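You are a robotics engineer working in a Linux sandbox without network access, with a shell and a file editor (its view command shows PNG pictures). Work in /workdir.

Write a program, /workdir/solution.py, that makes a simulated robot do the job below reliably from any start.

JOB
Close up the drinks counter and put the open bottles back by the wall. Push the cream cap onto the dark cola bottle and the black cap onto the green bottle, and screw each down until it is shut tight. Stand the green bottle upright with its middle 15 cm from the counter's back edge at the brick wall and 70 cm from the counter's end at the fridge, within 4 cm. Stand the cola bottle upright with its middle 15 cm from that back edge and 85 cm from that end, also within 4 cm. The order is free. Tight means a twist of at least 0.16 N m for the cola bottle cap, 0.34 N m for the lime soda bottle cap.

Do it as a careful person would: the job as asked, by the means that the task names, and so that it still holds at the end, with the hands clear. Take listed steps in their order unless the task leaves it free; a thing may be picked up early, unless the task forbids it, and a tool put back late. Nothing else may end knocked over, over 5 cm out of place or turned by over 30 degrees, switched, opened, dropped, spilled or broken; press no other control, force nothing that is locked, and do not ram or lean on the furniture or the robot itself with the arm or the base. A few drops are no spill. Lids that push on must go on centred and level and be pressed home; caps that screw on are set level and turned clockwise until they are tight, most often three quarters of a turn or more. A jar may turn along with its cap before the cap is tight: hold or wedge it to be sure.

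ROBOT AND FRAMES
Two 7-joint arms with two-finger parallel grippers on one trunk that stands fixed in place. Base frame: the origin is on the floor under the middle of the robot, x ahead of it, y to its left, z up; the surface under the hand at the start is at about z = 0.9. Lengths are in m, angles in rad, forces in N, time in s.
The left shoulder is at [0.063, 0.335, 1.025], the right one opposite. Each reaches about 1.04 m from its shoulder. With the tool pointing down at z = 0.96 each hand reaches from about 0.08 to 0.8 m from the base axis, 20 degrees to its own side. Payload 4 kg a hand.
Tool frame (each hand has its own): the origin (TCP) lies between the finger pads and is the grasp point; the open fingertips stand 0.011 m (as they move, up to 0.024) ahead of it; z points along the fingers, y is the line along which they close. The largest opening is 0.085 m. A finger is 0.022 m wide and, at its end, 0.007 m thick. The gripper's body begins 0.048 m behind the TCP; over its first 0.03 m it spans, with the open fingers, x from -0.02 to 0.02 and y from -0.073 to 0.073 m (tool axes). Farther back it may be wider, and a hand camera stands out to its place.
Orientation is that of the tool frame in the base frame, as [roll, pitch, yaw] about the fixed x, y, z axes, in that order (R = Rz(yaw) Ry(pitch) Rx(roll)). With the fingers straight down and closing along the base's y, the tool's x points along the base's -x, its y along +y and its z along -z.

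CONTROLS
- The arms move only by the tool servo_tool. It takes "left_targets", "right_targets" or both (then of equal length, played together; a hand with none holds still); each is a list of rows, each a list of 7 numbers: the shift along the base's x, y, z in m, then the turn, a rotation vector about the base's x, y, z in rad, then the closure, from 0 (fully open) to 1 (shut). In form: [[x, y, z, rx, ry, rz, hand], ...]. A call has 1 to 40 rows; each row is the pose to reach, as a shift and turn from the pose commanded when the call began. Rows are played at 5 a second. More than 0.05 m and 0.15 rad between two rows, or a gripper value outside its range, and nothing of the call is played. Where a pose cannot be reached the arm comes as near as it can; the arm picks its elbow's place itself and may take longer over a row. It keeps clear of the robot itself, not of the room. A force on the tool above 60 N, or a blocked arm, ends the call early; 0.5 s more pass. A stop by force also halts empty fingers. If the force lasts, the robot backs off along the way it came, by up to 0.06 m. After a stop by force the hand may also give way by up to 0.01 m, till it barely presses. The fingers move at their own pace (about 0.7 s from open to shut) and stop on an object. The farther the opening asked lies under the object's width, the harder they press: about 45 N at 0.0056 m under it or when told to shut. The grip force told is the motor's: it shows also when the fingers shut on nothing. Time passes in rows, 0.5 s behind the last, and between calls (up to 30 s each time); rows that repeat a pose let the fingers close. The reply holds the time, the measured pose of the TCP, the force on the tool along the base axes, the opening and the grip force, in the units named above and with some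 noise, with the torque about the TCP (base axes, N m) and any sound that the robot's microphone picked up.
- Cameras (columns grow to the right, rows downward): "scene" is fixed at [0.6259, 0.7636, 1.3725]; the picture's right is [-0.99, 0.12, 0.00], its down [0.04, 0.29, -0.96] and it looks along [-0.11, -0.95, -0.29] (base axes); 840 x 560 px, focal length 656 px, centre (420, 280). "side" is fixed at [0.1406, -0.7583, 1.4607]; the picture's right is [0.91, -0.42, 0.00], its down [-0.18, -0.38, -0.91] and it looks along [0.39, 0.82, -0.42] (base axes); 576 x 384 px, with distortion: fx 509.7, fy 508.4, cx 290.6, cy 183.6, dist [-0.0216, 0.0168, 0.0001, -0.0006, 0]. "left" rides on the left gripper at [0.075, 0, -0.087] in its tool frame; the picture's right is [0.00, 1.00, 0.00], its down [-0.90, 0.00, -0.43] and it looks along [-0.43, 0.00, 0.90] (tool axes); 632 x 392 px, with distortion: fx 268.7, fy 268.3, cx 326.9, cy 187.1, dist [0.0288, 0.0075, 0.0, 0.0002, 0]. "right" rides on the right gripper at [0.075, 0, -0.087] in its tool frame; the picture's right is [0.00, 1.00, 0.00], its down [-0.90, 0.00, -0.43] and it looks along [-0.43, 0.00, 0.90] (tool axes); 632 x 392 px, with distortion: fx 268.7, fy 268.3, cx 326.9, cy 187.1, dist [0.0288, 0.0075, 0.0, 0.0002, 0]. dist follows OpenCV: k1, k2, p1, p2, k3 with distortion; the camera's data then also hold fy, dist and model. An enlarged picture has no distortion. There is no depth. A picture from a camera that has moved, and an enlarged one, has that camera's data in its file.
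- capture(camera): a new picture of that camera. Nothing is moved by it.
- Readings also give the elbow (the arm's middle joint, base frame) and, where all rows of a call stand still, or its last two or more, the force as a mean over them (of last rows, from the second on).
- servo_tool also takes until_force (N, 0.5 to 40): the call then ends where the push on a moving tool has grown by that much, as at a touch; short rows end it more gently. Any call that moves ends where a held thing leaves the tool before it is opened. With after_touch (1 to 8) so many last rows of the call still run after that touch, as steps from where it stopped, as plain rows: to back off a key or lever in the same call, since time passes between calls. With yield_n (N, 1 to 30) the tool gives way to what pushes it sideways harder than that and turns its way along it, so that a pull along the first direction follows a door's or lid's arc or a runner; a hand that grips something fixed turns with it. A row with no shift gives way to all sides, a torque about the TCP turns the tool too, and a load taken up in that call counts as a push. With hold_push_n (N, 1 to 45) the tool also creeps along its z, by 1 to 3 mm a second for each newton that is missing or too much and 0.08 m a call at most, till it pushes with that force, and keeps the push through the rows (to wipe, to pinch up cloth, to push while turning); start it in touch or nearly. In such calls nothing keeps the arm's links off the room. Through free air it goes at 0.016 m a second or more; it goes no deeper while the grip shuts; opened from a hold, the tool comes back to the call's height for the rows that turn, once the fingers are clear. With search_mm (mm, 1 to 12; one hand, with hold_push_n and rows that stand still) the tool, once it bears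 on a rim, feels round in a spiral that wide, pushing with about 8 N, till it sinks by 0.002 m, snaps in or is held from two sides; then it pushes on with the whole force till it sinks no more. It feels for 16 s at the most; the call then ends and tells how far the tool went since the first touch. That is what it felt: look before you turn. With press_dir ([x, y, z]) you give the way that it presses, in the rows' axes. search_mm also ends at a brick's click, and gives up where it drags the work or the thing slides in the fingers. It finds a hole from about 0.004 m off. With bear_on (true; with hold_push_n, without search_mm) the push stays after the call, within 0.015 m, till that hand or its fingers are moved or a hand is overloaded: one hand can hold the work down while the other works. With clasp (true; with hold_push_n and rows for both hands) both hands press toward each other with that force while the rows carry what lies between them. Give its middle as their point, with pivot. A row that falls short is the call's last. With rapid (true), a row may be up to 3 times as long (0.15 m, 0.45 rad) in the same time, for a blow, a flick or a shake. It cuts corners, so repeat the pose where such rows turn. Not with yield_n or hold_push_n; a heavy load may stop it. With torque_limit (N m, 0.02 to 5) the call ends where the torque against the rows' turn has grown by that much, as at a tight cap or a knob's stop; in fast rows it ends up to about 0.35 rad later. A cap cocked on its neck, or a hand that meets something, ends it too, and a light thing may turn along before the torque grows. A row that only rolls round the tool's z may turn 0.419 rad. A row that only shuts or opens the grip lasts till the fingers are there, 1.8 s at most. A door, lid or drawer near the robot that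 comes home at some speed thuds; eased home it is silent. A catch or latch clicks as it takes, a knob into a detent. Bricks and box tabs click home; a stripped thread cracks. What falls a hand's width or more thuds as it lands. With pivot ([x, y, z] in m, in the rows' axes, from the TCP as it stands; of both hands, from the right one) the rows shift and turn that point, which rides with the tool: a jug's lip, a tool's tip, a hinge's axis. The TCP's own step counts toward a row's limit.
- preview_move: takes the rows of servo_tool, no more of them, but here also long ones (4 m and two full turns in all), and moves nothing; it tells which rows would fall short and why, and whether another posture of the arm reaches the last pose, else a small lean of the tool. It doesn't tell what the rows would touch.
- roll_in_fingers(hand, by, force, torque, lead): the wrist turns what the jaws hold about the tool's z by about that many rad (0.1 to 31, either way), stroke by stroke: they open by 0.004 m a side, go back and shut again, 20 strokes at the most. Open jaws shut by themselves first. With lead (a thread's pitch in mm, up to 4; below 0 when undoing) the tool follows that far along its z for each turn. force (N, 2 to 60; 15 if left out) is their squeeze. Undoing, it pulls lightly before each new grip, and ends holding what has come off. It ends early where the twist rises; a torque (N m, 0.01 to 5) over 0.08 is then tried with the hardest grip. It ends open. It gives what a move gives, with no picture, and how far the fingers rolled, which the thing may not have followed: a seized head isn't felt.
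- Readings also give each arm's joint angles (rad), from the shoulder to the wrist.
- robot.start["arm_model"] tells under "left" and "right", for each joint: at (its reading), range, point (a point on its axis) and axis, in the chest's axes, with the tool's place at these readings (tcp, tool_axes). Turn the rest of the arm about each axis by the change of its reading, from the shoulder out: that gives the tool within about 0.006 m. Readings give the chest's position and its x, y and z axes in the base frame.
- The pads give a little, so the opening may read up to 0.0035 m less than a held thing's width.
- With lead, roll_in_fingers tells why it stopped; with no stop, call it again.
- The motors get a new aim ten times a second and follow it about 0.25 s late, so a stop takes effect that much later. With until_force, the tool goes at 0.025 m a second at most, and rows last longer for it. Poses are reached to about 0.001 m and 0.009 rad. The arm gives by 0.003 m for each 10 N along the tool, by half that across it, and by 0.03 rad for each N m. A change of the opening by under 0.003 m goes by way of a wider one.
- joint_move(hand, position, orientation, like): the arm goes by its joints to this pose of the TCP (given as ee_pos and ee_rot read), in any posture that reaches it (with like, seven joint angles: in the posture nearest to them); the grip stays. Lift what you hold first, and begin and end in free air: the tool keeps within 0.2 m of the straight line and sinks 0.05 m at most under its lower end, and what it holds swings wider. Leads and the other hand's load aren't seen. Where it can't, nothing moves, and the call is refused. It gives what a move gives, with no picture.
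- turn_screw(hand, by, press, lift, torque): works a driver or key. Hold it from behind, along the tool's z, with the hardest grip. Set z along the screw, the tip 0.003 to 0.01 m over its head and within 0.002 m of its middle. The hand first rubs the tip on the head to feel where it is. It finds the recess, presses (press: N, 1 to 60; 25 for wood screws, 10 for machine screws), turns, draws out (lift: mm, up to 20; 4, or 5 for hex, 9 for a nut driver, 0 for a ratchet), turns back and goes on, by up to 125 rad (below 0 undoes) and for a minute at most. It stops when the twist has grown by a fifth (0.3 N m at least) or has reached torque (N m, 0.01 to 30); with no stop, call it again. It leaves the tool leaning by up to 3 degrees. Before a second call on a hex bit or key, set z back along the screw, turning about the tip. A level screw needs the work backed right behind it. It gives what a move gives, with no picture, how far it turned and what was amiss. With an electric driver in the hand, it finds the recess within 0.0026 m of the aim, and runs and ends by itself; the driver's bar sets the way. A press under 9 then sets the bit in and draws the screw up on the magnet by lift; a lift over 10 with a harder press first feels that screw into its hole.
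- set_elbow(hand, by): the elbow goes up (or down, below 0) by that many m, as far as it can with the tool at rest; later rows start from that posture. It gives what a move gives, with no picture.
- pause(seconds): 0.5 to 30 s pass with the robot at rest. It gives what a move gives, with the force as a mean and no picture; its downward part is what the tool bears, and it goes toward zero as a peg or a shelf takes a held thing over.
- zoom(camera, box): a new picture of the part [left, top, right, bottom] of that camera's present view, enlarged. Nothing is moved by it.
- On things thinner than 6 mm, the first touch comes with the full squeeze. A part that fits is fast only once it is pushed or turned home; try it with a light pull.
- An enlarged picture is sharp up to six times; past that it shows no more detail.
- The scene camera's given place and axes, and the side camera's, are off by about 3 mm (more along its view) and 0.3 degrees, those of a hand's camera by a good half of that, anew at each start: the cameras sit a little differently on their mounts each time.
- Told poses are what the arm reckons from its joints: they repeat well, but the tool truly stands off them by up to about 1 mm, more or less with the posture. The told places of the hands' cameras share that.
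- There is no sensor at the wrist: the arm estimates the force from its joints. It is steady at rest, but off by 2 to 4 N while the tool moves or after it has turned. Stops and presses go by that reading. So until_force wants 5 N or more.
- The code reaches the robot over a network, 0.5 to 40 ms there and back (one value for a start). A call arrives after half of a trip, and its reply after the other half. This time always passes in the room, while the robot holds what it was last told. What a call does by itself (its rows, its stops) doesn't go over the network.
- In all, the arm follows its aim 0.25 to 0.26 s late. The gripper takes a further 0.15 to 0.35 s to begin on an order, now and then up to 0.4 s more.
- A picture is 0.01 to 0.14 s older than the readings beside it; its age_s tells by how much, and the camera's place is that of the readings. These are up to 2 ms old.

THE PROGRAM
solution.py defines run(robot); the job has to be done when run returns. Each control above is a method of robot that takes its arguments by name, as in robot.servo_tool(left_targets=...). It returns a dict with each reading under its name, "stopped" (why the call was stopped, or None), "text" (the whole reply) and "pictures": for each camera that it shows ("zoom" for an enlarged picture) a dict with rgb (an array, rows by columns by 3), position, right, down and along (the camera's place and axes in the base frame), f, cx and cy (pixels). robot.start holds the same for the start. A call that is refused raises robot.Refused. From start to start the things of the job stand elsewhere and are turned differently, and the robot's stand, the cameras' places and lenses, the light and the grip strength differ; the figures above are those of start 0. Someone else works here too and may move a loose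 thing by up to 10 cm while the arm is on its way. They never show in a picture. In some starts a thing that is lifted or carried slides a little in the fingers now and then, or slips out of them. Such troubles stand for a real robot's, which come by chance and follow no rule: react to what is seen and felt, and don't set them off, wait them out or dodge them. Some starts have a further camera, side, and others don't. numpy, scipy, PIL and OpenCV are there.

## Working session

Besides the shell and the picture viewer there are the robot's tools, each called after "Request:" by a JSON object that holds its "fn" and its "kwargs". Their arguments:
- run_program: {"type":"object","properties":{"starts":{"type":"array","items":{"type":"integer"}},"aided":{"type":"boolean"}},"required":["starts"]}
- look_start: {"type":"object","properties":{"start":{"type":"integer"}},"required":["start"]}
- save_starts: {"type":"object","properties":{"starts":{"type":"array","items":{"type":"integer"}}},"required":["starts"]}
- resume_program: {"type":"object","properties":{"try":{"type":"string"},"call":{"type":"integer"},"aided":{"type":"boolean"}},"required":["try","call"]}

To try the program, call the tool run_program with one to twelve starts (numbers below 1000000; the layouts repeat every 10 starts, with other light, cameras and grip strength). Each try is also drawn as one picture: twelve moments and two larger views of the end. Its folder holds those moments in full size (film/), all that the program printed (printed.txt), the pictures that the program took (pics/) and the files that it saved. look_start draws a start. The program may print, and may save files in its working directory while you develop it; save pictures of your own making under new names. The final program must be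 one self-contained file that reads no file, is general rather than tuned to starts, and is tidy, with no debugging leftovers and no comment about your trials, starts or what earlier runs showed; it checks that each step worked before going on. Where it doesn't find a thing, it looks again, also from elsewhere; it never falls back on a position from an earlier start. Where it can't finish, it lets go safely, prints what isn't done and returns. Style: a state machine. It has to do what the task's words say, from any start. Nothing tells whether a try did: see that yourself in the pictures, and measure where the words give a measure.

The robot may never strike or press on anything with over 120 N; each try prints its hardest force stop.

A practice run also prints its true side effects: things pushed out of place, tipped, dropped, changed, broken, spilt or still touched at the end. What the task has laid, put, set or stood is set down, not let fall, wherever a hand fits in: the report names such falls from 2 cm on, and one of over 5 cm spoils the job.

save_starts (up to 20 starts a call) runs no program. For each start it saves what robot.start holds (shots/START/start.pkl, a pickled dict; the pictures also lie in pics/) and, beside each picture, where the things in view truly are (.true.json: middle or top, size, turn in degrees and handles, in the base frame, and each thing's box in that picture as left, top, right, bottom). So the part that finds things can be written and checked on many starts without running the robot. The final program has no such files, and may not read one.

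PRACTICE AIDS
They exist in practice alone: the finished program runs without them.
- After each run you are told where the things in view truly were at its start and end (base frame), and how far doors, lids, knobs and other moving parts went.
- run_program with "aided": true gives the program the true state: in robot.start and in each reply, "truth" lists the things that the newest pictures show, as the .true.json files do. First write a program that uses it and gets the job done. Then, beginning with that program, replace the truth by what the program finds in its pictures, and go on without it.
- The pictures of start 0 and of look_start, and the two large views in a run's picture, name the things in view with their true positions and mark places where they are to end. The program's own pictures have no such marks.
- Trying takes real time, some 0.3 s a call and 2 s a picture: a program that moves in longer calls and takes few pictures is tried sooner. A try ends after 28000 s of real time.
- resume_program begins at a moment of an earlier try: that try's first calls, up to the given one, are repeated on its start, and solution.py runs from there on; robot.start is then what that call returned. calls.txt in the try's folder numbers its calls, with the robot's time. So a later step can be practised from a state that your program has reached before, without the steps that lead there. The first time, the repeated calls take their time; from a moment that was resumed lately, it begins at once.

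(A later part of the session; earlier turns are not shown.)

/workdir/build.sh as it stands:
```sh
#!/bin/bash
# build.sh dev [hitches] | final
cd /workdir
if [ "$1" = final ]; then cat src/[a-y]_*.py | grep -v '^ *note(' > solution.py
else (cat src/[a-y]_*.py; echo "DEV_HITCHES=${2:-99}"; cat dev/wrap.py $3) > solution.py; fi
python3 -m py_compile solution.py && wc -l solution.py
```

```bash
cd /workdir; sed -n 200,520p src/f_job.py; cat dev/wrap.py dev/inject.py
```

```text
                raise Hitch(f"the {bottle.cap_name} is no longer where it was")
            if bottle.cap_handled and height < 0.15:
                xy, bottle.cap_top = fit_fallen_cap(view, bottle, xy)
                note("fallen", bottle.cap_name, xy, bottle.cap_top)
                bottle.cap_handled = bottle.cap_on_side or bottle.cap_overturned
            if not bottle.cap_handled:
                xy = fit_cap(view, bottle, xy)
            xy = xy - tool_axes(pose)[:2, :2] @ self.camera_error
            note("cap fit", bottle.cap_name, xy, score)
            moved, bottle.cap_xy = norm(xy - bottle.cap_xy) > 0.01, xy
            if moved and self.another_go():
                return self.fetch_cap
            if bottle.cap_handled and height < 0.15:
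                ends_hidden = abs(bottle.cap_top @ tool_axes(pose)[:, 1]) > 0.75
                return self.fetch_cap if ends_hidden and self.another_go() else self.tip_cap
        hands.glide(hand, *(over(arm, xy, height, heading) for height in (0.04, CAP_GRIP_HEIGHT)), speed=0.05)
        self.grip_cap()
        self.cap_as_gripped = self.cap_in_fingers()
        hands.glide(hand, over(arm, xy, 0.06, heading), speed=0.05)
        self.check_cap_held()
        hands.glide(hand, over(arm, xy, OVER_BOTTLES, heading), self.over_neck(OVER_BOTTLES, WOUND_UP), speed=0.15)
        self.check_cap_held()
        return self.set_cap

    def tip_cap(self):
        """Tip a fallen cap from its top onto its side, or from its side onto its open end."""
        hands, hand, bottle = self.hands, self.capper, self.bottle
        if not self.another_go():
            raise Hitch(f"the {bottle.cap_name} does not come to lie on its open end")
        pitch = LEANT_BACK if bottle.cap_overturned else DOWN
        heading = self.cap_heading(pitch)
        pick = pose_at(bottle.cap_xy + 0.007 * bottle.cap_overturned * along(heading), 0.027, heading, pitch)
        put = self.roomy_pose(0.035, LEANT_AHEAD)
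        ways_down = [[over(hands.arm[hand], pose[:2], OVER_BOTTLES, pose[3]), pose_at(pose[:2], 0.065, pose[3], DOWN),
                      pose_at(pose[:2], 0.06, *pose[3:])] for pose in (pick, put)]
        hands.glide(hand, self.risen(hand), *ways_down[0])
        hands.glide(hand, pick, speed=0.05)
        self.grip_cap()
        bottle.cap_xy, bottle.cap_top = put[:2], UP
        hands.glide(hand, *ways_down[0][::-1], *ways_down[1], put, speed=0.12)
        hands.feel_down(hand, 0.016)
        self.release_cap(CAP_OPENING)
        hands.glide(hand, *ways_down[1][::-1], speed=0.12)
        return self.fetch_cap

    def set_cap(self):
        """Lower the cap over the neck, allowing for any slide in the fingers, push it on and let it settle level."""
        hands, hand, bottle = self.hands, self.capper, self.bottle
        hands.glide(hand, self.over_neck(bottle.height + CAP_GRIP_HEIGHT + 0.018, WOUND_UP), speed=0.08)
        slide = self.cap_in_fingers() - self.cap_as_gripped
        note("slide", slide)
        slide *= np.abs(slide) > (0.0015, 1.0, 0.0025)
        on_rim = bottle.height + CAP_GRIP_HEIGHT - slide[2]
        pose = self.over_neck(on_rim + 0.006, WOUND_UP)
        pose[:2] -= tool_axes(pose)[:2, 0] * slide[0]
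        hands.glide(hand, pose, speed=0.05)
        touched = hands.feel_down(hand, 0.03)
        note("sunk", COUNTER_Z + on_rim - hands.pose(hand)[2], touched)
        for width in (4, 9):
            self.check_cap_held()
            if touched and hands.pose(hand)[2] > COUNTER_Z + on_rim - 0.006:
                hands.play(hand, np.zeros((10, 6)), hold_push_n=8, search_mm=width)
                note("searched", COUNTER_Z + on_rim - hands.pose(hand)[2], touched)
        if not touched or hands.pose(hand)[2] > COUNTER_Z + on_rim - 0.004:
            raise Hitch(f"the {bottle.cap_name} did not go over the neck")
        self.release_cap(2 * CAP_RADIUS + 0.005)
        bottle.cap_on, bottle.cap_xy = True, None
        return self.run_down

    def run_down(self):
        """Start the thread under a push, then screw the cap down with a light grip that slips once it binds."""
        hands, hand = self.hands, self.capper
        hands.grip(hand, NECK_OPENING)
        self.wind_up(WOUND_UP)
        self.turn_cap(0.0, 1.0, 10, 8, torque_limit=0.6)
        hands.grip(hand, NECK_OPENING)
        self.wind_up(WOUND_UP)
        self.turn_cap(2 * CAP_RADIUS - HALF_SQUEEZE, 4.2, 40, 5)
        hands.grip(hand, NECK_OPENING)
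        return self.tighten

    def tighten(self):
        """Turn the cap on with a firm grip till the twist that both wrists feel, against what they
        feel once the fingers are open again, is well over what is asked."""
        hands, hand, bottle = self.hands, self.capper, self.bottle
        twists = []
        while len(twists) < 8:
            spare = hands.arm[hand].twist(hands.pose(hand)) + WOUND_UP
            if not twists or spare < 1.5:
                self.wind_up(0.8)
            self.turn_cap(0.0, 1.4, 40, 5, torque_limit=bottle.tight_twist + 0.3)
            hands.play(hand, clockwise(0.08, 4))
            loaded = self.felt_twist()
            hands.grip(hand, NECK_OPENING)
            twists.append(loaded - self.felt_twist())
            note("twist", twists[-1], hands.arm[hand].twist(hands.pose(hand)))
            if twists[-1] > bottle.tight_twist + 0.2 or sum(twists[-3:]) / 3 > bottle.tight_twist + 0.1:
                hands.glide(hand, self.risen(hand), speed=0.1)
                bottle.tight = True
                return self.carry
        raise Hitch(f"the {bottle.cap_name} did not get tight")

    def let_go(self):
        """Set down whatever the hands hold and draw them clear."""
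        hands, hand = self.hands, self.capper
        if self.bottle is None:
            return self.survey
        if self.holds_cap and hands.gap(hand) > 0.005:
            way_down = [over(hands.arm[hand], self.bottle.cap_xy, height, self.cap_heading())
                        for height in (OVER_BOTTLES, 0.05)]
            hands.glide(hand, self.risen(hand), *way_down)
            hands.feel_down(hand, 0.03)
        self.holds_cap = False
        if hands.pose(hand)[2] < COUNTER_Z + 0.3:
            hands.grip(hand, max(hands.gap(hand), NECK_OPENING))
            hands.glide(hand, self.risen(hand), speed=0.1)
        if self.holds_bottle:
            self.stand_bottle()
        hands.swing(hand, mirrored(hand, PARKED))
        hand = self.holder
        hands.grip(hand, WIDEST)
        pose = hands.pose(hand)
        if pose[2] < COUNTER_Z + 0.28:
            ahead = np.clip((self.spot[:2] - pose[:2]) @ along(pose[3]), 0.0, STANDOFF)
            spot = np.append(pose[:2] + ahead * along(pose[3]), pose[3])
            hands.glide(hand, holding(spot, STANDOFF, pose[2] - COUNTER_Z), speed=0.08)
            hands.glide(hand, hovering(hands.arm[hand], spot))
        hands.swing(hand, mirrored(hand, READY))
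        self.bottle = None
        return self.survey

    # ---- looking

    def survey_again(self):
        return self.survey if self.surveys < len(FROM_ELSEWHERE) else None

    def look_from(self, hand, pose):
        self.hands.swing(hand, pose)
        return self.hands.look(hand)

    def seen_bottles(self):
        return [bottle for bottle in self.bottles if bottle.xy is not None]

    def loose_caps(self):
        return [bottle.cap_xy for bottle in self.bottles if bottle.cap_xy is not None]

    def bottle_balls(self, margin):
        return np.vstack([np.empty((0, 4))] + [bottle_balls(bottle, margin) for bottle in self.seen_bottles()])

    def find_things(self, views):
        """Look for the bottles and the loose caps all over the counter; returns the names of those missing."""
        for bottle in self.bottles:
            bottle.xy = bottle.cap_xy = None
        missing = []
        for bottle in self.bottles:
            patterns = [bottle_pattern(replace(bottle, cap_on=cap_on)) for cap_on in {bottle.tight, True}]
            xy, score = max((search(views, pattern, *ALL_OVER, self.bottle_balls(0.0)) for pattern in patterns),
                            key=lambda found: found[1])
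            note("survey", bottle.name, xy, score)
            if score > bottle.least_score:
                bottle.xy = xy
                bottle.cap_on = bottle.tight or wears_cap(views, bottle)
            else:
                missing.append(bottle.name)
        for bottle in (each for each in self.bottles if not each.cap_on):
            xy, score = search(views, cap_pattern(bottle), *ALL_OVER, self.bottle_balls(0.004))
            note("survey", bottle.cap_name, xy, score)
            if score > LEAST_CAP_SCORE:
                bottle.cap_xy = xy
            else:
                missing.append(bottle.cap_name)
        return missing

    def follow_loose_things(self, views):
        """Note where the other bottle and the loose caps are now, as far as these views show them."""
        for bottle in (each for each in self.seen_bottles() if each is not self.bottle):
            xy, score = search(views, bottle_pattern(bottle), bottle.xy, 0.13, bottle_balls(self.bottle, 0.004))
            note("follow", bottle.name, xy, score)
            if score > 1.3 * bottle.least_score and norm(xy - bottle.xy) > 0.015:
                bottle.xy = xy
        for bottle in (each for each in self.bottles if each.cap_xy is not None):
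            xy, score = search(views, cap_pattern(bottle), bottle.cap_xy, 0.13, self.bottle_balls(0.004))
            note("follow", bottle.cap_name, xy, score)
            if score > 1.5 * LEAST_CAP_SCORE and norm(xy - bottle.cap_xy) > 0.015:
                bottle.cap_xy = xy

    def cap_in_fingers(self):
        pose = self.hands.pose(self.capper)
        return fit_held_cap(self.hands.look(self.capper), self.bottle, pose, pose[2] - COUNTER_Z - CAP_GRIP_HEIGHT)

    # ---- handling

    def next_leg(self, routes, hand, entry_costs):
        """(cost, way, next state) for the next stretch that this hand should carry a bottle."""
        bottle = routes.bottle
        if bottle.tight:
            legs = [(*routes.to_goal(entry_costs), self.let_go)]
        else:
            legs = [(*routes.to_work_spot(entry_costs, self.hands.arm[OTHER[hand]]), self.sight_neck)]
        cost, way = routes.to_open_space(entry_costs, [other.xy for other in routes.others] + self.loose_caps())
        if way is not None and norm(way[-1, :2] - bottle.xy) > 0.05:
            legs.append((cost + 3, way, self.let_go))
        return min(legs, key=lambda leg: leg[0])

    def another_go(self):
        self.goes += 1
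        return self.goes <= MOST_GOES

    def grasp_at(self, xy, pitch, headings=None):
        return cap_grasp(self.hands.arm[self.capper], self.counter, self.seen_bottles(), xy,
                         self.hands.balls(self.holder), pitch, headings)

    def cap_heading(self, pitch=DOWN):
        """A heading that leaves the hand room at the loose cap; along its axis if it lies on its side."""
        to_top = bearing(self.bottle.cap_top)
        for headings in ([to_top], [to_top + np.pi]) if self.bottle.cap_on_side else (None,):
            heading, room = self.grasp_at(self.bottle.cap_xy, pitch, headings)
            note("cap grasp", pitch, heading, room)
            if room > 0:
                return heading
        raise Hitch(f"there is no room for the hand at the {self.bottle.cap_name}")

    def roomy_pose(self, height, pitch):
        """A pose over bare counter near the loose cap that leaves the hand most room."""
        other_caps, options = [xy for xy in self.loose_caps() if xy is not self.bottle.cap_xy], []
        for xy in square(self.bottle.cap_xy, 0.15, 0.05):
            heading, room = self.grasp_at(xy, pitch)
            bare = min([self.counter.bare_around(xy[None])[0]] + [norm(xy - other) - 0.04 for other in other_caps])
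            room = min(room, bare - 0.05, 0.05)
            options.append((room - 0.02 * norm(xy - self.bottle.cap_xy), pose_at(xy, height, heading, pitch)))
        room, pose = max(options, key=lambda option: option[0])
        note("roomy", room, pose)
        if room <= 0:
            raise Hitch(f"there is no room to tip the {self.bottle.cap_name}")
        return pose

    def grip_cap(self):
        """Whatever becomes of the cap from here on, it may not lie the same way up afterwards."""
        self.hands.grip(self.capper, 0.0)
        self.holds_cap = self.bottle.cap_handled = True
        self.check_cap_held()

    def release_cap(self, gap):
        self.check_cap_held()
        self.hands.grip(self.capper, gap)
        self.holds_cap = False

    def grip_bottle(self):
        self.hands.grip(self.holder, 0.0)
        self.holds_bottle, self.goes = True, 0
        self.check_bottle_held()

    def stand_bottle(self):
        """Lower the bottle till the counter bears it and loosen the fingers. One that leans is first pressed
        on its foot and rolled upright about the foot's edge. Tells whether it had kept its place in the fingers."""
        hands, hand = self.hands, self.holder
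        hands.feel_down(hand, CARRY_LIFT + 0.012)
        self.holds_bottle = False
        kept_place = hands.pose(hand)[2] < COUNTER_Z + HOLD_HEIGHT + 0.01
        for goes_left in (3, 2, 1, 0):
            pose = hands.pose(hand)
            self.spot, self.bottle.xy, height = pose[[0, 1, 3]], pose[:2], pose[2] - COUNTER_Z
            can_roll = goes_left and height > 0.052 and hands.gap(hand) > self.bottle.radius
            lean = can_roll and fit_lean(hands.look(hand), self.bottle, pose)
            if not lean:
                break
            hands.grip(hand, hands.gap(hand) - HALF_SQUEEZE)
            shifts = np.outer(-height * lean * ramp(np.arange(15), 3, 14), along(pose[3]))
            push = float(np.clip(0.78 * hands.read(hand, "grasp_force"), 8, 25))
            note("P", push)
            hands.play(hand, shifts @ np.eye(2, 6), hold_push_n=push, press_dir=[0, 0, -1])
            kept_place = False
        hands.grip(hand, 2 * self.bottle.radius + 0.008)
        return kept_place

    def check_bottle_held(self):
        if abs(self.hands.gap(self.holder) - 2 * self.bottle.radius + 0.002) > 0.005:
            raise Hitch(f"the {self.bottle.name} is not in the fingers")

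    def check_cap_held(self):
        if abs(self.hands.gap(self.capper) - 2 * CAP_RADIUS + 0.001) > 0.003:
            raise Hitch(f"the {self.bottle.cap_name} is not in the fingers")

    def over_neck(self, height, twist):
        heading = bearing(self.bottle.xy - self.hands.arm[self.capper].shoulder[:2]) + twist
        return pose_at(self.bottle.xy, height, heading, DOWN)

    def risen(self, hand):
        pose = self.hands.pose(hand)
        return over(self.hands.arm[hand], pose[:2], max(pose[2] - COUNTER_Z, OVER_BOTTLES), pose[3])

    def wind_up(self, twist):
        """Turn the open fingers back round the cap on the neck."""
        self.hands.glide(self.capper, self.over_neck(self.bottle.top + 0.004, twist), speed=0.05)

    def turn_cap(self, gap, angle, rows, push, **guards):
        """Grip the cap on the neck and turn it clockwise under a push."""
        hands, hand = self.hands, self.capper
        idle_force = hands.read(hand, "ft_force")[2]
        hands.grip(hand, gap)
        self.check_cap_held()
        hands.play(hand, clockwise(angle, rows), hold_push_n=float(np.clip(push + idle_force, 1, 12)), **guards)

    def felt_twist(self):
        self.hands.call("pause", seconds=1.5)
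        return (self.hands.read(self.capper, "moment")[2] - self.hands.read(self.holder, "moment")[2]) / 2


def run(robot):
    Job(robot).run()


# ======================= development only
import pickle, sys, time, traceback
np.set_printoptions(precision=4, suppress=True, linewidth=250)
_N = {'green bottle': 'lime soda bottle', 'cola bottle': 'cola bottle', 'black cap': 'lime soda bottle cap', 'cream cap': 'cola bottle cap'}
_T = {}; _LOG = open('log.txt', 'w')
def _log(*a): print(*a, file=_LOG, flush=True)
def note(*a):
    a = [round(float(x), 4) if isinstance(x, (float, np.floating)) else x for x in a]
    if len(a) > 2 and isinstance(a[1], str) and a[1] in _N and isinstance(a[2], np.ndarray) and _N[a[1]] in _T:
        a.append('ERRmm ' + str((1000 * (a[2] - _T[_N[a[1]]]['centre'][:2])).round(1)))
    _log('      #', *a)
def _state():
    names = [f.name for f in traceback.extract_stack()]
    k = max(i for i, n in enumerate(names) if n == 'run')
    return '/'.join(n for n in names[k + 1:-2] if n not in ('call', 'play', '<listcomp>'))
class _Proxy:
    def __init__(s, r):
        s._r = r; s.start = r.start; s.Refused = r.Refused; s.n = 0; s._truth(r.start)
    def _truth(s, r):
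        for o in r.get('truth') or []:
            if o['name'] in ('coffee stirrer', 'straw'): continue
            old = _T.get(o['name']); _T[o['name']] = o
            if 'centre' in o and ((old is None and o['name'] in _N.values()) or old is not None and (np.abs(np.subtract(old['centre'], o['centre'])).max() > 0.0005 or old.get('tilt') != o.get('tilt') or old.get('yaw') != o.get('yaw'))):
                _log('      T', o['name'], o['centre'], 'yaw', o.get('yaw'), 'tilt', o.get('tilt'))
    def __getattr__(s, name):
        f = getattr(s._r, name)
        def g(**kw):
            s.n += 1
            try: r = f(**kw)
            except s.Refused as e:
                _log(s.n, _state(), 'REFUSED', e); raise
            h = kw.get('hand') or ('left' if 'left_targets' in kw else 'right' if 'right_targets' in kw else None)
            line = f"{s.n} t={r.get('t')} {_state()}"
            if h: line += f" {h[0].upper()} {r[h+'_ee_pos']} F{r[h+'_ft_force']} M{r[h+'_moment']} gap {r[h+'_finger_gap']} {r[h+'_grasp_force']}N el {np.round(r[h+'_elbow'],2)}"
            _log(line)
            if r.get('stopped'): _log('      STOP', r['stopped'])
            if name not in ('capture', 'zoom'):
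                for l in r['text'].split('\n'):
                    if not l.startswith(('stopped', 'left_', 'right_', 't:', 'chest')) and 'joints allow' not in l and l.strip(): _log('      |', l[:260])
            s._truth(r)
            return r
        return g
_init = View.__init__; _count = [0]
def _view(self, picture, robot_balls=(), finger_gap=None):
    _count[0] += 1; p = dict(picture); p['png'] = cv2.imencode('.png', np.asarray(p.pop('rgb')))[1]
    p.update(balls=robot_balls, gap=finger_gap, truth=dict(_T))
    pickle.dump(p, open(f"v{_count[0]:03d}_{_state().split('/')[0]}.pkl", 'wb')); _log('      view', _count[0])
    _init(self, picture, robot_balls, finger_gap)
View.__init__ = _view
_run = run
MOST_HITCHES = min(MOST_HITCHES, DEV_HITCHES)
def run(robot):
    _print = print
    globals()['print'] = lambda *a, **k: (_print(*a, **k), None if 'file' in k else _print('      PRINT', *a, file=_LOG, flush=True))
    _run(_Proxy(robot))

_rng = np.random.default_rng()
_left = {'drop': {'green bottle', 'cola bottle'}, 'bottle': {'cola bottle'}, 'cap': {'green bottle'}}
_check = Job.check_cap_held
def _dropping(self):
    H, h, b = self.hands, self.capper, self.bottle
    if _state().startswith('fetch_cap') and H.pose(h)[2] > COUNTER_Z + 0.05 and b.name in _left['drop']:
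        _left['drop'].discard(b.name); p = H.pose(h)
        tilt = _rng.choice([0.0, 0.9, 1.0]); z = _rng.uniform(0.0, 0.1)
        _log('      # INJECT drop', tilt, z)
        try: H.glide(h, p + (0, 0, 0.2, 0, 0), p + (0, 0, 0.2, 0, -tilt), p + (0, 0, z, 0, -tilt)) if False else H.glide(h, p + (0, 0, z + 0.03, 0, -0.3 * tilt))
        except Hitch: pass
        H.grip(h, 0.045); H.grip(h, 0.0)
    _check(self)
Job.check_cap_held = _dropping
_fetch = Job.fetch_cap
def fetch_cap(self):
    b = self.bottle
    if b.name in _left['cap']:
        _left['cap'].discard(b.name); d = _rng.uniform(0.04, 0.1) * along(_rng.uniform(0, 6.28)); b.cap_xy = b.cap_xy + d; _log('      # INJECT cap', d)
    return _fetch(self)
Job.fetch_cap = fetch_cap
_take = Job.take_bottle
def take_bottle(self):
    b = self.bottle
    if b.name in _left['bottle']:
        _left['bottle'].discard(b.name); d = _rng.uniform(0.015, 0.08) * along(_rng.uniform(0, 6.28)); b.xy = b.xy + d; self.spot[:2] += d; _log('      # INJECT bottle', d)
    return _take(self)
Job.take_bottle = take_bottle
```

```bash
cd /workdir; ./build.sh final; grep -n "note" solution.py | head; awk 'length>120{print FILENAME": "FNR": "length}' solution.py; python3 -m pyflakes solution.py 2>&1 | head
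```

```text
1467 solution.py
solution.py: 389: 121
solution.py: 737: 121
python3.13: No module named pyflakes
```

Request:
{"fn": "run_program", "kwargs": {"starts": [30,31,32,33,34,35,36,37,38,39]}}

```text
start 30: the program ran to its end; ended at 431 s after 203 calls; force stops 0; side effects: none; picture: runs/041_start30/film.png
truly, at the start (base frame, m): cola bottle middle [0.54, 0.111, 0.987], turned 59.0 degrees; lime soda bottle middle [0.599, -0.095, 0.998], turned 37.0 degrees; counter top [0.61, 0.137, 0.9], turned -90.0 degrees; cola bottle cap middle [0.41, 0.09, 0.907], turned -90.0 degrees; lime soda bottle cap middle [0.41, -0.27, 0.907], turned -90.0 degrees; stirrer tub lid middle [0.579, -0.311, 0.904], turned -90.0 degrees
truly, at the end (base frame, m): cola bottle middle [0.896, 0.024, 0.987], turned -7.0 degrees; lime soda bottle middle [0.897, -0.125, 0.998], turned 63.0 degrees; counter top [0.61, 0.137, 0.9], turned -90.0 degrees; coffee jar lid middle [0.8, 0.335, 1.053], turned -90.0 degrees; mug middle [0.65, 0.35, 0.947], turned -110.0 degrees; stirrer tub lid middle [0.579, -0.311, 0.904], turned -90.0 degrees; coffee jar middle [0.8, 0.335, 0.981], turned -90.0 degrees; cola bottle cap middle [0.896, 0.024, 1.071], turned -163.0 degrees; coffee stirrer middle [0.718, -0.383, 0.958], turned 105.0 degrees; coffee stirrer middle [0.715, -0.392, 0.958], turned 126.0 degrees; paper cup middle [0.55, 0.48, 0.956], turned -90.0 degrees; coffee stirrer middle [0.71, -0.405, 0.96], turned 160.0 degrees; coffee stirrer middle [0.728, -0.372, 0.958], turned 84.0 degrees; coffee stirrer middle [0.714, -0.403, 0.959], turned 136.0 degrees; coffee stirrer middle [0.725, -0.382, 0.956], turned 110.0 degrees; coffee stirrer middle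 [0.722, -0.389, 0.957], turned 133.0 degrees
truly, parts that move: kettle lid turns from 0 (shut) to 82 (open) degrees: -0 at the start, -0 to -0 on the way, -0 at the end; kettle switch turns from 0 (shut) to 14 (open) degrees: 0 at the start, 0 to 0 on the way, 0 at the end; top wide unit drawer slides from 0 (shut) to 685 (open) mm: 0 at the start, 0 to 0 on the way, 0 at the end; second wide unit drawer slides from 0 (shut) to 685 (open) mm: 0 at the start, 0 to 0 on the way, 0 at the end

start 31: the program ran to its end; ended at 541 s after 244 calls; force stops 0; side effects: none; picture: runs/041_start31/film.png
truly, at the start (base frame, m): cola bottle middle [0.525, 0.186, 0.987], turned -92.0 degrees; lime soda bottle middle [0.496, 0.085, 0.998], turned 103.0 degrees; counter top [0.61, 0.137, 0.9], turned -90.0 degrees; lime soda bottle cap middle [0.41, -0.099, 0.907], turned -90.0 degrees; cola bottle cap middle [0.41, 0.261, 0.907], turned -90.0 degrees; stirrer tub lid middle [0.579, -0.311, 0.904], turned -90.0 degrees; paper cup middle [0.55, 0.48, 0.956], turned -90.0 degrees
truly, at the end (base frame, m): cola bottle middle [0.898, 0.029, 0.987], turned -82.0 degrees; lime soda bottle middle [0.902, -0.12, 0.998], turned 130.0 degrees; counter top [0.61, 0.137, 0.9], turned -90.0 degrees; stirrer tub lid middle [0.579, -0.311, 0.904], turned -90.0 degrees; lime soda bottle cap middle [0.902, -0.12, 1.092], turned 94.0 degrees; coffee stirrer middle [0.741, -0.362, 0.959], turned 52.0 degrees; coffee stirrer middle [0.728, -0.372, 0.958], turned 84.0 degrees; coffee stirrer middle [0.74, -0.365, 0.959], turned 58.0 degrees; coffee stirrer middle [0.718, -0.383, 0.958], turned 105.0 degrees; mug middle [0.65, 0.35, 0.947], turned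 -110.0 degrees; coffee stirrer middle [0.736, -0.373, 0.956], turned 93.0 degrees; coffee stirrer middle [0.725, -0.382, 0.956], turned 110.0 degrees; coffee stirrer middle [0.746, -0.367, 0.957], turned 58.0 degrees; coffee stirrer middle [0.742, -0.37, 0.956], turned 45.0 degrees; coffee stirrer middle [0.715, -0.392, 0.958], turned 126.0 degrees; coffee stirrer middle [0.731, -0.382, 0.955], turned 113.0 degrees
truly, parts that move: top wide unit drawer slides from 0 (shut) to 685 (open) mm: 0 at the start, 0 to 0 on the way, 0 at the end; second wide unit drawer slides from 0 (shut) to 685 (open) mm: 0 at the start, 0 to 0 on the way, 0 at the end; kettle switch turns from 0 (shut) to 14 (open) degrees: 0 at the start, 0 to 0 on the way, 0 at the end; kettle lid turns from 0 (shut) to 82 (open) degrees: -0 at the start, -0 to -0 on the way, -0 at the end

start 32: the program ran to its end; ended at 517 s after 240 calls; force stops 0; side effects: none; picture: runs/041_start32/film.png
truly, at the start (base frame, m): cola bottle middle [0.285, -0.159, 0.987], turned 67.0 degrees; lime soda bottle middle [0.402, -0.277, 0.998], turned 120.0 degrees; counter top [0.61, 0.087, 0.9], turned -90.0 degrees; lime soda bottle cap middle [0.328, -0.26, 0.907], turned -90.0 degrees; cola bottle cap middle [0.328, 0.1, 0.907], turned -90.0 degrees; stirrer tub lid middle [0.579, -0.361, 0.904], turned -90.0 degrees; straw dispenser lid middle [0.503, -0.588, 0.914], turned -117.0 degrees
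truly, at the end (base frame, m): cola bottle middle [0.904, -0.02, 0.987], turned 148.0 degrees; lime soda bottle middle [0.902, -0.171, 0.998], turned -170.0 degrees; counter top [0.61, 0.087, 0.9], turned -90.0 degrees; lime soda bottle cap middle [0.902, -0.171, 1.092], turned -122.0 degrees; paper cup middle [0.55, 0.43, 0.956], turned -90.0 degrees; mug middle [0.65, 0.3, 0.947], turned -110.0 degrees; stirrer tub lid middle [0.579, -0.361, 0.904], turned -90.0 degrees; water bottle cap middle [0.857, -0.374, 1.104], turned -85.0 degrees; coffee jar lid middle [0.8, 0.285, 1.053], turned -90.0 degrees; cola bottle cap middle [0.904, -0.02, 1.071], turned 35.0 degrees; coffee stirrer middle [0.741, -0.412, 0.959], turned 52.0 degrees; coffee stirrer middle [0.74, -0.415, 0.959], turned 58.0 degrees; coffee stirrer middle [0.728, -0.422, 0.958], turned 84.0 degrees; coffee stirrer middle [0.718, -0.433, 0.958], turned 105.0 degrees; coffee stirrer middle [0.746, -0.417, 0.957], turned 58.0 degrees; coffee stirrer middle [0.736, -0.423, 0.956], turned 93.0 degrees
truly, parts that move: kettle lid turns from 0 (shut) to 82 (open) degrees: -0 at the start, -0 to -0 on the way, -0 at the end; kettle switch turns from 0 (shut) to 14 (open) degrees: 0 at the start, 0 to 0 on the way, 0 at the end

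start 33: the program ran to its end; ended at 428 s after 205 calls; force stops 0; side effects: none; picture: runs/041_start33/film.png
truly, at the start (base frame, m): cola bottle middle [0.491, 0.109, 0.987], turned 138.0 degrees; lime soda bottle middle [0.673, 0.061, 0.998], turned 42.0 degrees; counter top [0.66, 0.137, 0.9], turned -90.0 degrees; lime soda bottle cap middle [0.46, -0.094, 0.907], turned -90.0 degrees; cola bottle cap middle [0.46, 0.266, 0.907], turned -90.0 degrees; stirrer tub lid middle [0.629, -0.311, 0.904], turned -90.0 degrees
truly, at the end (base frame, m): cola bottle middle [0.953, 0.031, 0.987], turned 107.0 degrees; lime soda bottle middle [0.95, -0.119, 0.998], turned 70.0 degrees; counter top [0.66, 0.137, 0.9], turned -90.0 degrees; stirrer tub lid middle [0.629, -0.311, 0.904], turned -90.0 degrees; coffee stirrer middle [0.778, -0.372, 0.958], turned 84.0 degrees; coffee stirrer middle [0.768, -0.383, 0.958], turned 105.0 degrees; coffee stirrer middle [0.791, -0.362, 0.959], turned 52.0 degrees; coffee stirrer middle [0.79, -0.365, 0.959], turned 58.0 degrees; coffee stirrer middle [0.765, -0.392, 0.958], turned 126.0 degrees; coffee stirrer middle [0.775, -0.383, 0.956], turned 110.0 degrees; coffee stirrer middle [0.786, -0.373, 0.956], turned 93.0 degrees; lime soda bottle cap middle [0.95, -0.119, 1.092], turned 89.0 degrees; coffee stirrer middle [0.772, -0.389, 0.957], turned 133.0 degrees; paper cup middle [0.6, 0.48, 0.956], turned -90.0 degrees; coffee stirrer middle [0.792, -0.37, 0.956], turned 45.0 degrees; coffee stirrer middle [0.76, -0.405, 0.96], turned 160.0 degrees
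truly, parts that move: second wide unit drawer slides from 0 (shut) to 685 (open) mm: 0 at the start, 0 to 0 on the way, 0 at the end; kettle switch turns from 0 (shut) to 14 (open) degrees: 0 at the start, 0 to 0 on the way, 0 at the end; kettle lid turns from 0 (shut) to 82 (open) degrees: -0 at the start, -0 to -0 on the way, -0 at the end

start 34: the program ran to its end; ended at 425 s after 202 calls; force stops 0; side effects: none; picture: runs/041_start34/film.png
truly, at the start (base frame, m): cola bottle middle [0.366, 0.096, 0.987], turned -27.0 degrees; lime soda bottle middle [0.667, 0.078, 0.998], turned -17.0 degrees; counter top [0.61, 0.087, 0.9], turned -90.0 degrees; lime soda bottle cap middle [0.41, -0.16, 0.907], turned -90.0 degrees; cola bottle cap middle [0.41, 0.2, 0.907], turned -90.0 degrees; paper cup middle [0.55, 0.43, 0.956], turned -90.0 degrees; mug middle [0.65, 0.3, 0.947], turned -110.0 degrees; stirrer tub lid middle [0.579, -0.361, 0.904], turned -90.0 degrees
truly, at the end (base frame, m): cola bottle middle [0.898, -0.023, 0.987], turned -96.0 degrees; lime soda bottle middle [0.903, -0.172, 0.998], turned -32.0 degrees; counter top [0.61, 0.087, 0.9], turned -90.0 degrees; lime soda bottle cap middle [0.903, -0.172, 1.092], turned 85.0 degrees; paper cup middle [0.55, 0.43, 0.956], turned -90.0 degrees; mug middle [0.65, 0.3, 0.947], turned -110.0 degrees; stirrer tub lid middle [0.579, -0.361, 0.904], turned -90.0 degrees; cola bottle cap middle [0.898, -0.023, 1.071], turned -73.0 degrees; coffee jar lid middle [0.8, 0.285, 1.053], turned -90.0 degrees; coffee stirrer middle [0.741, -0.412, 0.959], turned 52.0 degrees; coffee stirrer middle [0.74, -0.415, 0.959], turned 58.0 degrees; coffee stirrer middle [0.728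, -0.422, 0.958], turned 84.0 degrees; water bottle cap middle [0.939, -0.274, 1.104], turned -85.0 degrees; coffee stirrer middle [0.718, -0.433, 0.958], turned 105.0 degrees; coffee stirrer middle [0.746, -0.417, 0.957], turned 58.0 degrees; coffee stirrer middle [0.736, -0.423, 0.956], turned 93.0 degrees
truly, parts that move: second wide unit drawer slides from 0 (shut) to 685 (open) mm: 0 at the start, 0 to 0 on the way, 0 at the end; kettle switch turns from 0 (shut) to 14 (open) degrees: 0 at the start, 0 to 0 on the way, 0 at the end; kettle lid turns from 0 (shut) to 82 (open) degrees: -0 at the start, -0 to -0 on the way, -0 at the end

start 35: the program ran to its end; ended at 433 s after 201 calls; force stops 0; side effects: none; picture: runs/041_start35/film.png
truly, at the start (base frame, m): cola bottle middle [0.545, -0.027, 0.987], turned -152.0 degrees; lime soda bottle middle [0.397, -0.304, 0.998], turned 64.0 degrees; counter top [0.61, 0.137, 0.9], turned -90.0 degrees; cola bottle cap middle [0.329, 0.15, 0.907], turned -90.0 degrees; lime soda bottle cap middle [0.329, -0.21, 0.907], turned -90.0 degrees
truly, at the end (base frame, m): cola bottle middle [0.894, 0.032, 0.987], turned -141.0 degrees; lime soda bottle middle [0.891, -0.12, 0.998], turned 92.0 degrees; counter top [0.61, 0.137, 0.9], turned -90.0 degrees; coffee jar lid middle [0.8, 0.335, 1.053], turned -90.0 degrees; mug middle [0.65, 0.35, 0.947], turned -110.0 degrees; stirrer tub lid middle [0.579, -0.311, 0.904], turned -90.0 degrees; cola bottle cap middle [0.894, 0.032, 1.071], turned -50.0 degrees; coffee jar middle [0.8, 0.335, 0.981], turned -90.0 degrees; coffee stirrer middle [0.718, -0.383, 0.958], turned 105.0 degrees; coffee stirrer middle [0.715, -0.392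, 0.958], turned 126.0 degrees; paper cup middle [0.55, 0.48, 0.956], turned -90.0 degrees; coffee stirrer middle [0.71, -0.405, 0.96], turned 160.0 degrees; coffee stirrer middle [0.728, -0.372, 0.958], turned 84.0 degrees; coffee stirrer middle [0.714, -0.403, 0.959], turned 136.0 degrees; coffee stirrer middle [0.725, -0.382, 0.956], turned 110.0 degrees; coffee stirrer middle [0.722, -0.389, 0.957], turned 133.0 degrees
truly, parts that move: kettle lid turns from 0 (shut) to 82 (open) degrees: -0 at the start, -0 to -0 on the way, -0 at the end; kettle switch turns from 0 (shut) to 14 (open) degrees: 0 at the start, 0 to 0 on the way, 0 at the end; top wide unit drawer slides from 0 (shut) to 685 (open) mm: 0 at the start, 0 to 0 on the way, 0 at the end; second wide unit drawer slides from 0 (shut) to 685 (open) mm: 0 at the start, 0 to 0 on the way, 0 at the end

start 36: the program ran to its end; ended at 420 s after 194 calls; force stops 0; side effects: none; picture: runs/041_start36/film.png
truly, at the start (base frame, m): cola bottle middle [0.641, 0.153, 0.987], turned -71.0 degrees; lime soda bottle middle [0.408, -0.005, 0.998], turned -56.0 degrees; counter top [0.61, 0.237, 0.9], turned -90.0 degrees; lime soda bottle cap middle [0.41, -0.164, 0.907], turned -90.0 degrees; cola bottle cap middle [0.41, 0.196, 0.907], turned -90.0 degrees; stirrer tub lid middle [0.579, -0.211, 0.904], turned -90.0 degrees
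truly, at the end (base frame, m): cola bottle middle [0.89, 0.129, 0.987], turned -69.0 degrees; lime soda bottle middle [0.891, -0.018, 0.998], turned 15.0 degrees; counter top [0.61, 0.237, 0.9], turned -90.0 degrees; stirrer tub lid middle [0.579, -0.211, 0.904], turned -90.0 degrees; cola bottle cap middle [0.89, 0.129, 1.071], turned -9.0 degrees; coffee stirrer middle [0.71, -0.305, 0.96], turned 160.0 degrees; coffee stirrer middle [0.715, -0.292, 0.958], turned 126.0 degrees; coffee stirrer middle [0.714, -0.303, 0.959], turned 136.0 degrees; coffee stirrer middle [0.718, -0.283, 0.958], turned 105.0 degrees; straw dispenser lid middle [0.503, -0.438, 0.914], turned -117.0 degrees; coffee stirrer middle [0.722, -0.289, 0.957], turned 133.0 degrees; coffee stirrer middle [0.72, -0.299, 0.957], turned 144.0 degrees; coffee stirrer middle [0.728, -0.272, 0.958], turned 84.0 degrees; coffee stirrer middle [0.725, -0.282, 0.956], turned 110.0 degrees; lime soda bottle cap middle [0.891, -0.018, 1.092], turned 95.0 degrees; coffee jar lid middle [0.8, 0.435, 1.053], turned -90.0 degrees
truly, parts that move: front dispenser knob turns from 0 (shut) to 165 (open) degrees: 0 at the start, 0 to 0 on the way, 0 at the end; top wide unit drawer slides from 0 (shut) to 685 (open) mm: 0 at the start, 0 to 0 on the way, 0 at the end; second wide unit drawer slides from 0 (shut) to 685 (open) mm: 0 at the start, 0 to 0 on the way, 0 at the end

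start 37: the program ran to its end; ended at 506 s after 244 calls; force stops 0; side effects: none; picture: runs/041_start37/film.png
truly, at the start (base frame, m): cola bottle middle [0.394, -0.026, 0.987], turned -146.0 degrees; lime soda bottle middle [0.425, -0.207, 0.998], turned -78.0 degrees; counter top [0.61, 0.137, 0.9], turned -90.0 degrees; cola bottle cap middle [0.362, 0.15, 0.907], turned -90.0 degrees; lime soda bottle cap middle [0.362, -0.21, 0.907], turned -90.0 degrees; stirrer tub lid middle [0.579, -0.311, 0.904], turned -90.0 degrees
truly, at the end (base frame, m): cola bottle middle [0.91, 0.019, 0.987], turned -152.0 degrees; lime soda bottle middle [0.904, -0.127, 0.998], turned 2.0 degrees; counter top [0.61, 0.137, 0.9], turned -90.0 degrees; coffee jar lid middle [0.8, 0.335, 1.053], turned -90.0 degrees; mug middle [0.65, 0.35, 0.947], turned -110.0 degrees; stirrer tub lid middle [0.579, -0.311, 0.904], turned -90.0 degrees; coffee jar middle [0.8, 0.335, 0.981], turned -90.0 degrees; cola bottle cap middle [0.91, 0.019, 1.071], turned -83.0 degrees; coffee stirrer middle [0.718, -0.383, 0.958], turned 105.0 degrees; coffee stirrer middle [0.715, -0.392, 0.958], turned 126.0 degrees; paper cup middle [0.55, 0.48, 0.956], turned -90.0 degrees; coffee stirrer middle [0.71, -0.405, 0.96], turned 160.0 degrees; coffee stirrer middle [0.728, -0.372, 0.958], turned 84.0 degrees; coffee stirrer middle [0.714, -0.403, 0.959], turned 136.0 degrees; coffee stirrer middle [0.725, -0.382, 0.956], turned 110.0 degrees; coffee stirrer middle [0.722, -0.389, 0.957], turned 133.0 degrees
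truly, parts that move: kettle lid turns from 0 (shut) to 82 (open) degrees: -0 at the start, -0 to -0 on the way, -0 at the end; kettle switch turns from 0 (shut) to 14 (open) degrees: 0 at the start, 0 to 0 on the way, 0 at the end; second wide unit drawer slides from 0 (shut) to 685 (open) mm: 0 at the start, 0 to 0 on the way, 0 at the end

start 38: the program ran to its end; ended at 440 s after 202 calls; force stops 0; side effects: none; picture: runs/041_start38/film.png
truly, at the start (base frame, m): cola bottle middle [0.635, 0.024, 0.987], turned 79.0 degrees; lime soda bottle middle [0.516, -0.025, 0.998], turned 92.0 degrees; counter top [0.61, 0.087, 0.9], turned -90.0 degrees; cola bottle cap middle [0.348, 0.1, 0.907], turned -90.0 degrees; lime soda bottle cap middle [0.348, -0.26, 0.907], turned -90.0 degrees; paper cup middle [0.55, 0.43, 0.956], turned -90.0 degrees; stirrer tub lid middle [0.579, -0.361, 0.904], turned -90.0 degrees; mug middle [0.65, 0.3, 0.947], turned -110.0 degrees
truly, at the end (base frame, m): cola bottle middle [0.902, -0.024, 0.987], turned 149.0 degrees; lime soda bottle middle [0.901, -0.175, 0.998], turned 92.0 degrees; counter top [0.61, 0.087, 0.9], turned -90.0 degrees; coffee jar lid middle [0.8, 0.285, 1.053], turned -90.0 degrees; mug middle [0.65, 0.3, 0.947], turned -110.0 degrees; coffee jar middle [0.8, 0.285, 0.981], turned -90.0 degrees; stirrer tub lid middle [0.579, -0.361, 0.904], turned -90.0 degrees; paper cup middle [0.55, 0.43, 0.956], turned -90.0 degrees; cola bottle cap middle [0.902, -0.024, 1.071], turned -97.0 degrees; coffee stirrer middle [0.718, -0.433, 0.958], turned 105.0 degrees; coffee stirrer middle [0.728, -0.422, 0.958], turned 84.0 degrees; coffee stirrer middle [0.715, -0.442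, 0.958], turned 126.0 degrees; coffee stirrer middle [0.741, -0.412, 0.959], turned 52.0 degrees; coffee stirrer middle [0.74, -0.415, 0.959], turned 58.0 degrees; coffee stirrer middle [0.71, -0.455, 0.96], turned 160.0 degrees; coffee stirrer middle [0.725, -0.432, 0.956], turned 110.0 degrees
truly, parts that move: kettle lid turns from 0 (shut) to 82 (open) degrees: -0 at the start, -0 to -0 on the way, -0 at the end; kettle switch turns from 0 (shut) to 14 (open) degrees: 0 at the start, 0 to 0 on the way, 0 at the end; top wide unit drawer slides from 0 (shut) to 685 (open) mm: 0 at the start, 0 to 0 on the way, 0 at the end; second wide unit drawer slides from 0 (shut) to 685 (open) mm: 0 at the start, 0 to 0 on the way, 0 at the end

start 39: the program ran to its end; ended at 513 s after 250 calls; force stops 0; side effects: none; picture: runs/041_start39/film.png
truly, at the start (base frame, m): cola bottle middle [0.518, 0.062, 0.987], turned -165.0 degrees; lime soda bottle middle [0.635, 0.037, 0.998], turned 14.0 degrees; counter top [0.61, 0.187, 0.9], turned -90.0 degrees; cola bottle cap middle [0.41, 0.165, 0.907], turned -90.0 degrees; lime soda bottle cap middle [0.41, -0.195, 0.907], turned -90.0 degrees; stirrer tub lid middle [0.579, -0.261, 0.904], turned -90.0 degrees
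truly, at the end (base frame, m): cola bottle middle [0.895, 0.083, 0.987], turned -105.0 degrees; lime soda bottle middle [0.884, -0.069, 0.998], turned 75.0 degrees; counter top [0.61, 0.187, 0.9], turned -90.0 degrees; stirrer tub lid middle [0.579, -0.261, 0.904], turned -90.0 degrees; coffee stirrer middle [0.728, -0.322, 0.958], turned 84.0 degrees; coffee stirrer middle [0.718, -0.333, 0.958], turned 105.0 degrees; coffee stirrer middle [0.741, -0.312, 0.959], turned 52.0 degrees; coffee stirrer middle [0.74, -0.315, 0.959], turned 58.0 degrees; coffee stirrer middle [0.715, -0.342, 0.958], turned 126.0 degrees; lime soda bottle cap middle [0.884, -0.069, 1.092], turned 106.0 degrees; coffee stirrer middle [0.725, -0.332, 0.956], turned 110.0 degrees; coffee stirrer middle [0.736, -0.323, 0.956], turned 93.0 degrees; coffee stirrer middle [0.722, -0.339, 0.957], turned 133.0 degrees; coffee stirrer middle [0.71, -0.355, 0.96], turned 160.0 degrees; coffee stirrer middle [0.742, -0.32, 0.956], turned 45.0 degrees; coffee stirrer middle [0.746, -0.317, 0.957], turned 58.0 degrees
truly, parts that move: kettle lid turns from 0 (shut) to 82 (open) degrees: -0 at the start, -0 to -0 on the way, -0 at the end; outlet reset button slides from 0 (shut) to 2 (open) mm: 0 at the start, 0 to 0 on the way, 0 at the end; outlet test button slides from 0 (shut) to 2 (open) mm: 0 at the start, 0 to 0 on the way, 0 at the end; front dispenser knob turns from 0 (shut) to 165 (open) degrees: 0 at the start, 0 to 0 on the way, 0 at the end
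```

```bash
cd /workdir; for d in runs/041_*; do echo "== $d"; cat $d/printed.txt; done; ls runs/041_start30 runs/041_start30/film; ls runs/041_start30/pics | tail -8
```

```text
== runs/041_start30
== runs/041_start31
== runs/041_start32
== runs/041_start33
== runs/041_start34
== runs/041_start35
== runs/041_start36
== runs/041_start37
== runs/041_start38
== runs/041_start39
runs/041_start30:
calls.txt
film
film.png
pics
printed.txt
solution.py

runs/041_start30/film:
00_0s.png
01_28s.png
02_63s.png
03_85s.png
04_107s.png
05_128s.png
06_171s.png
07_210s.png
08_256s.png
09_302s.png
10_378s.png
11_431s.png
230_left.json
230_left.png
234_right.json
234_right.png
236_right.json
236_right.png
238_right.json
238_right.png
```

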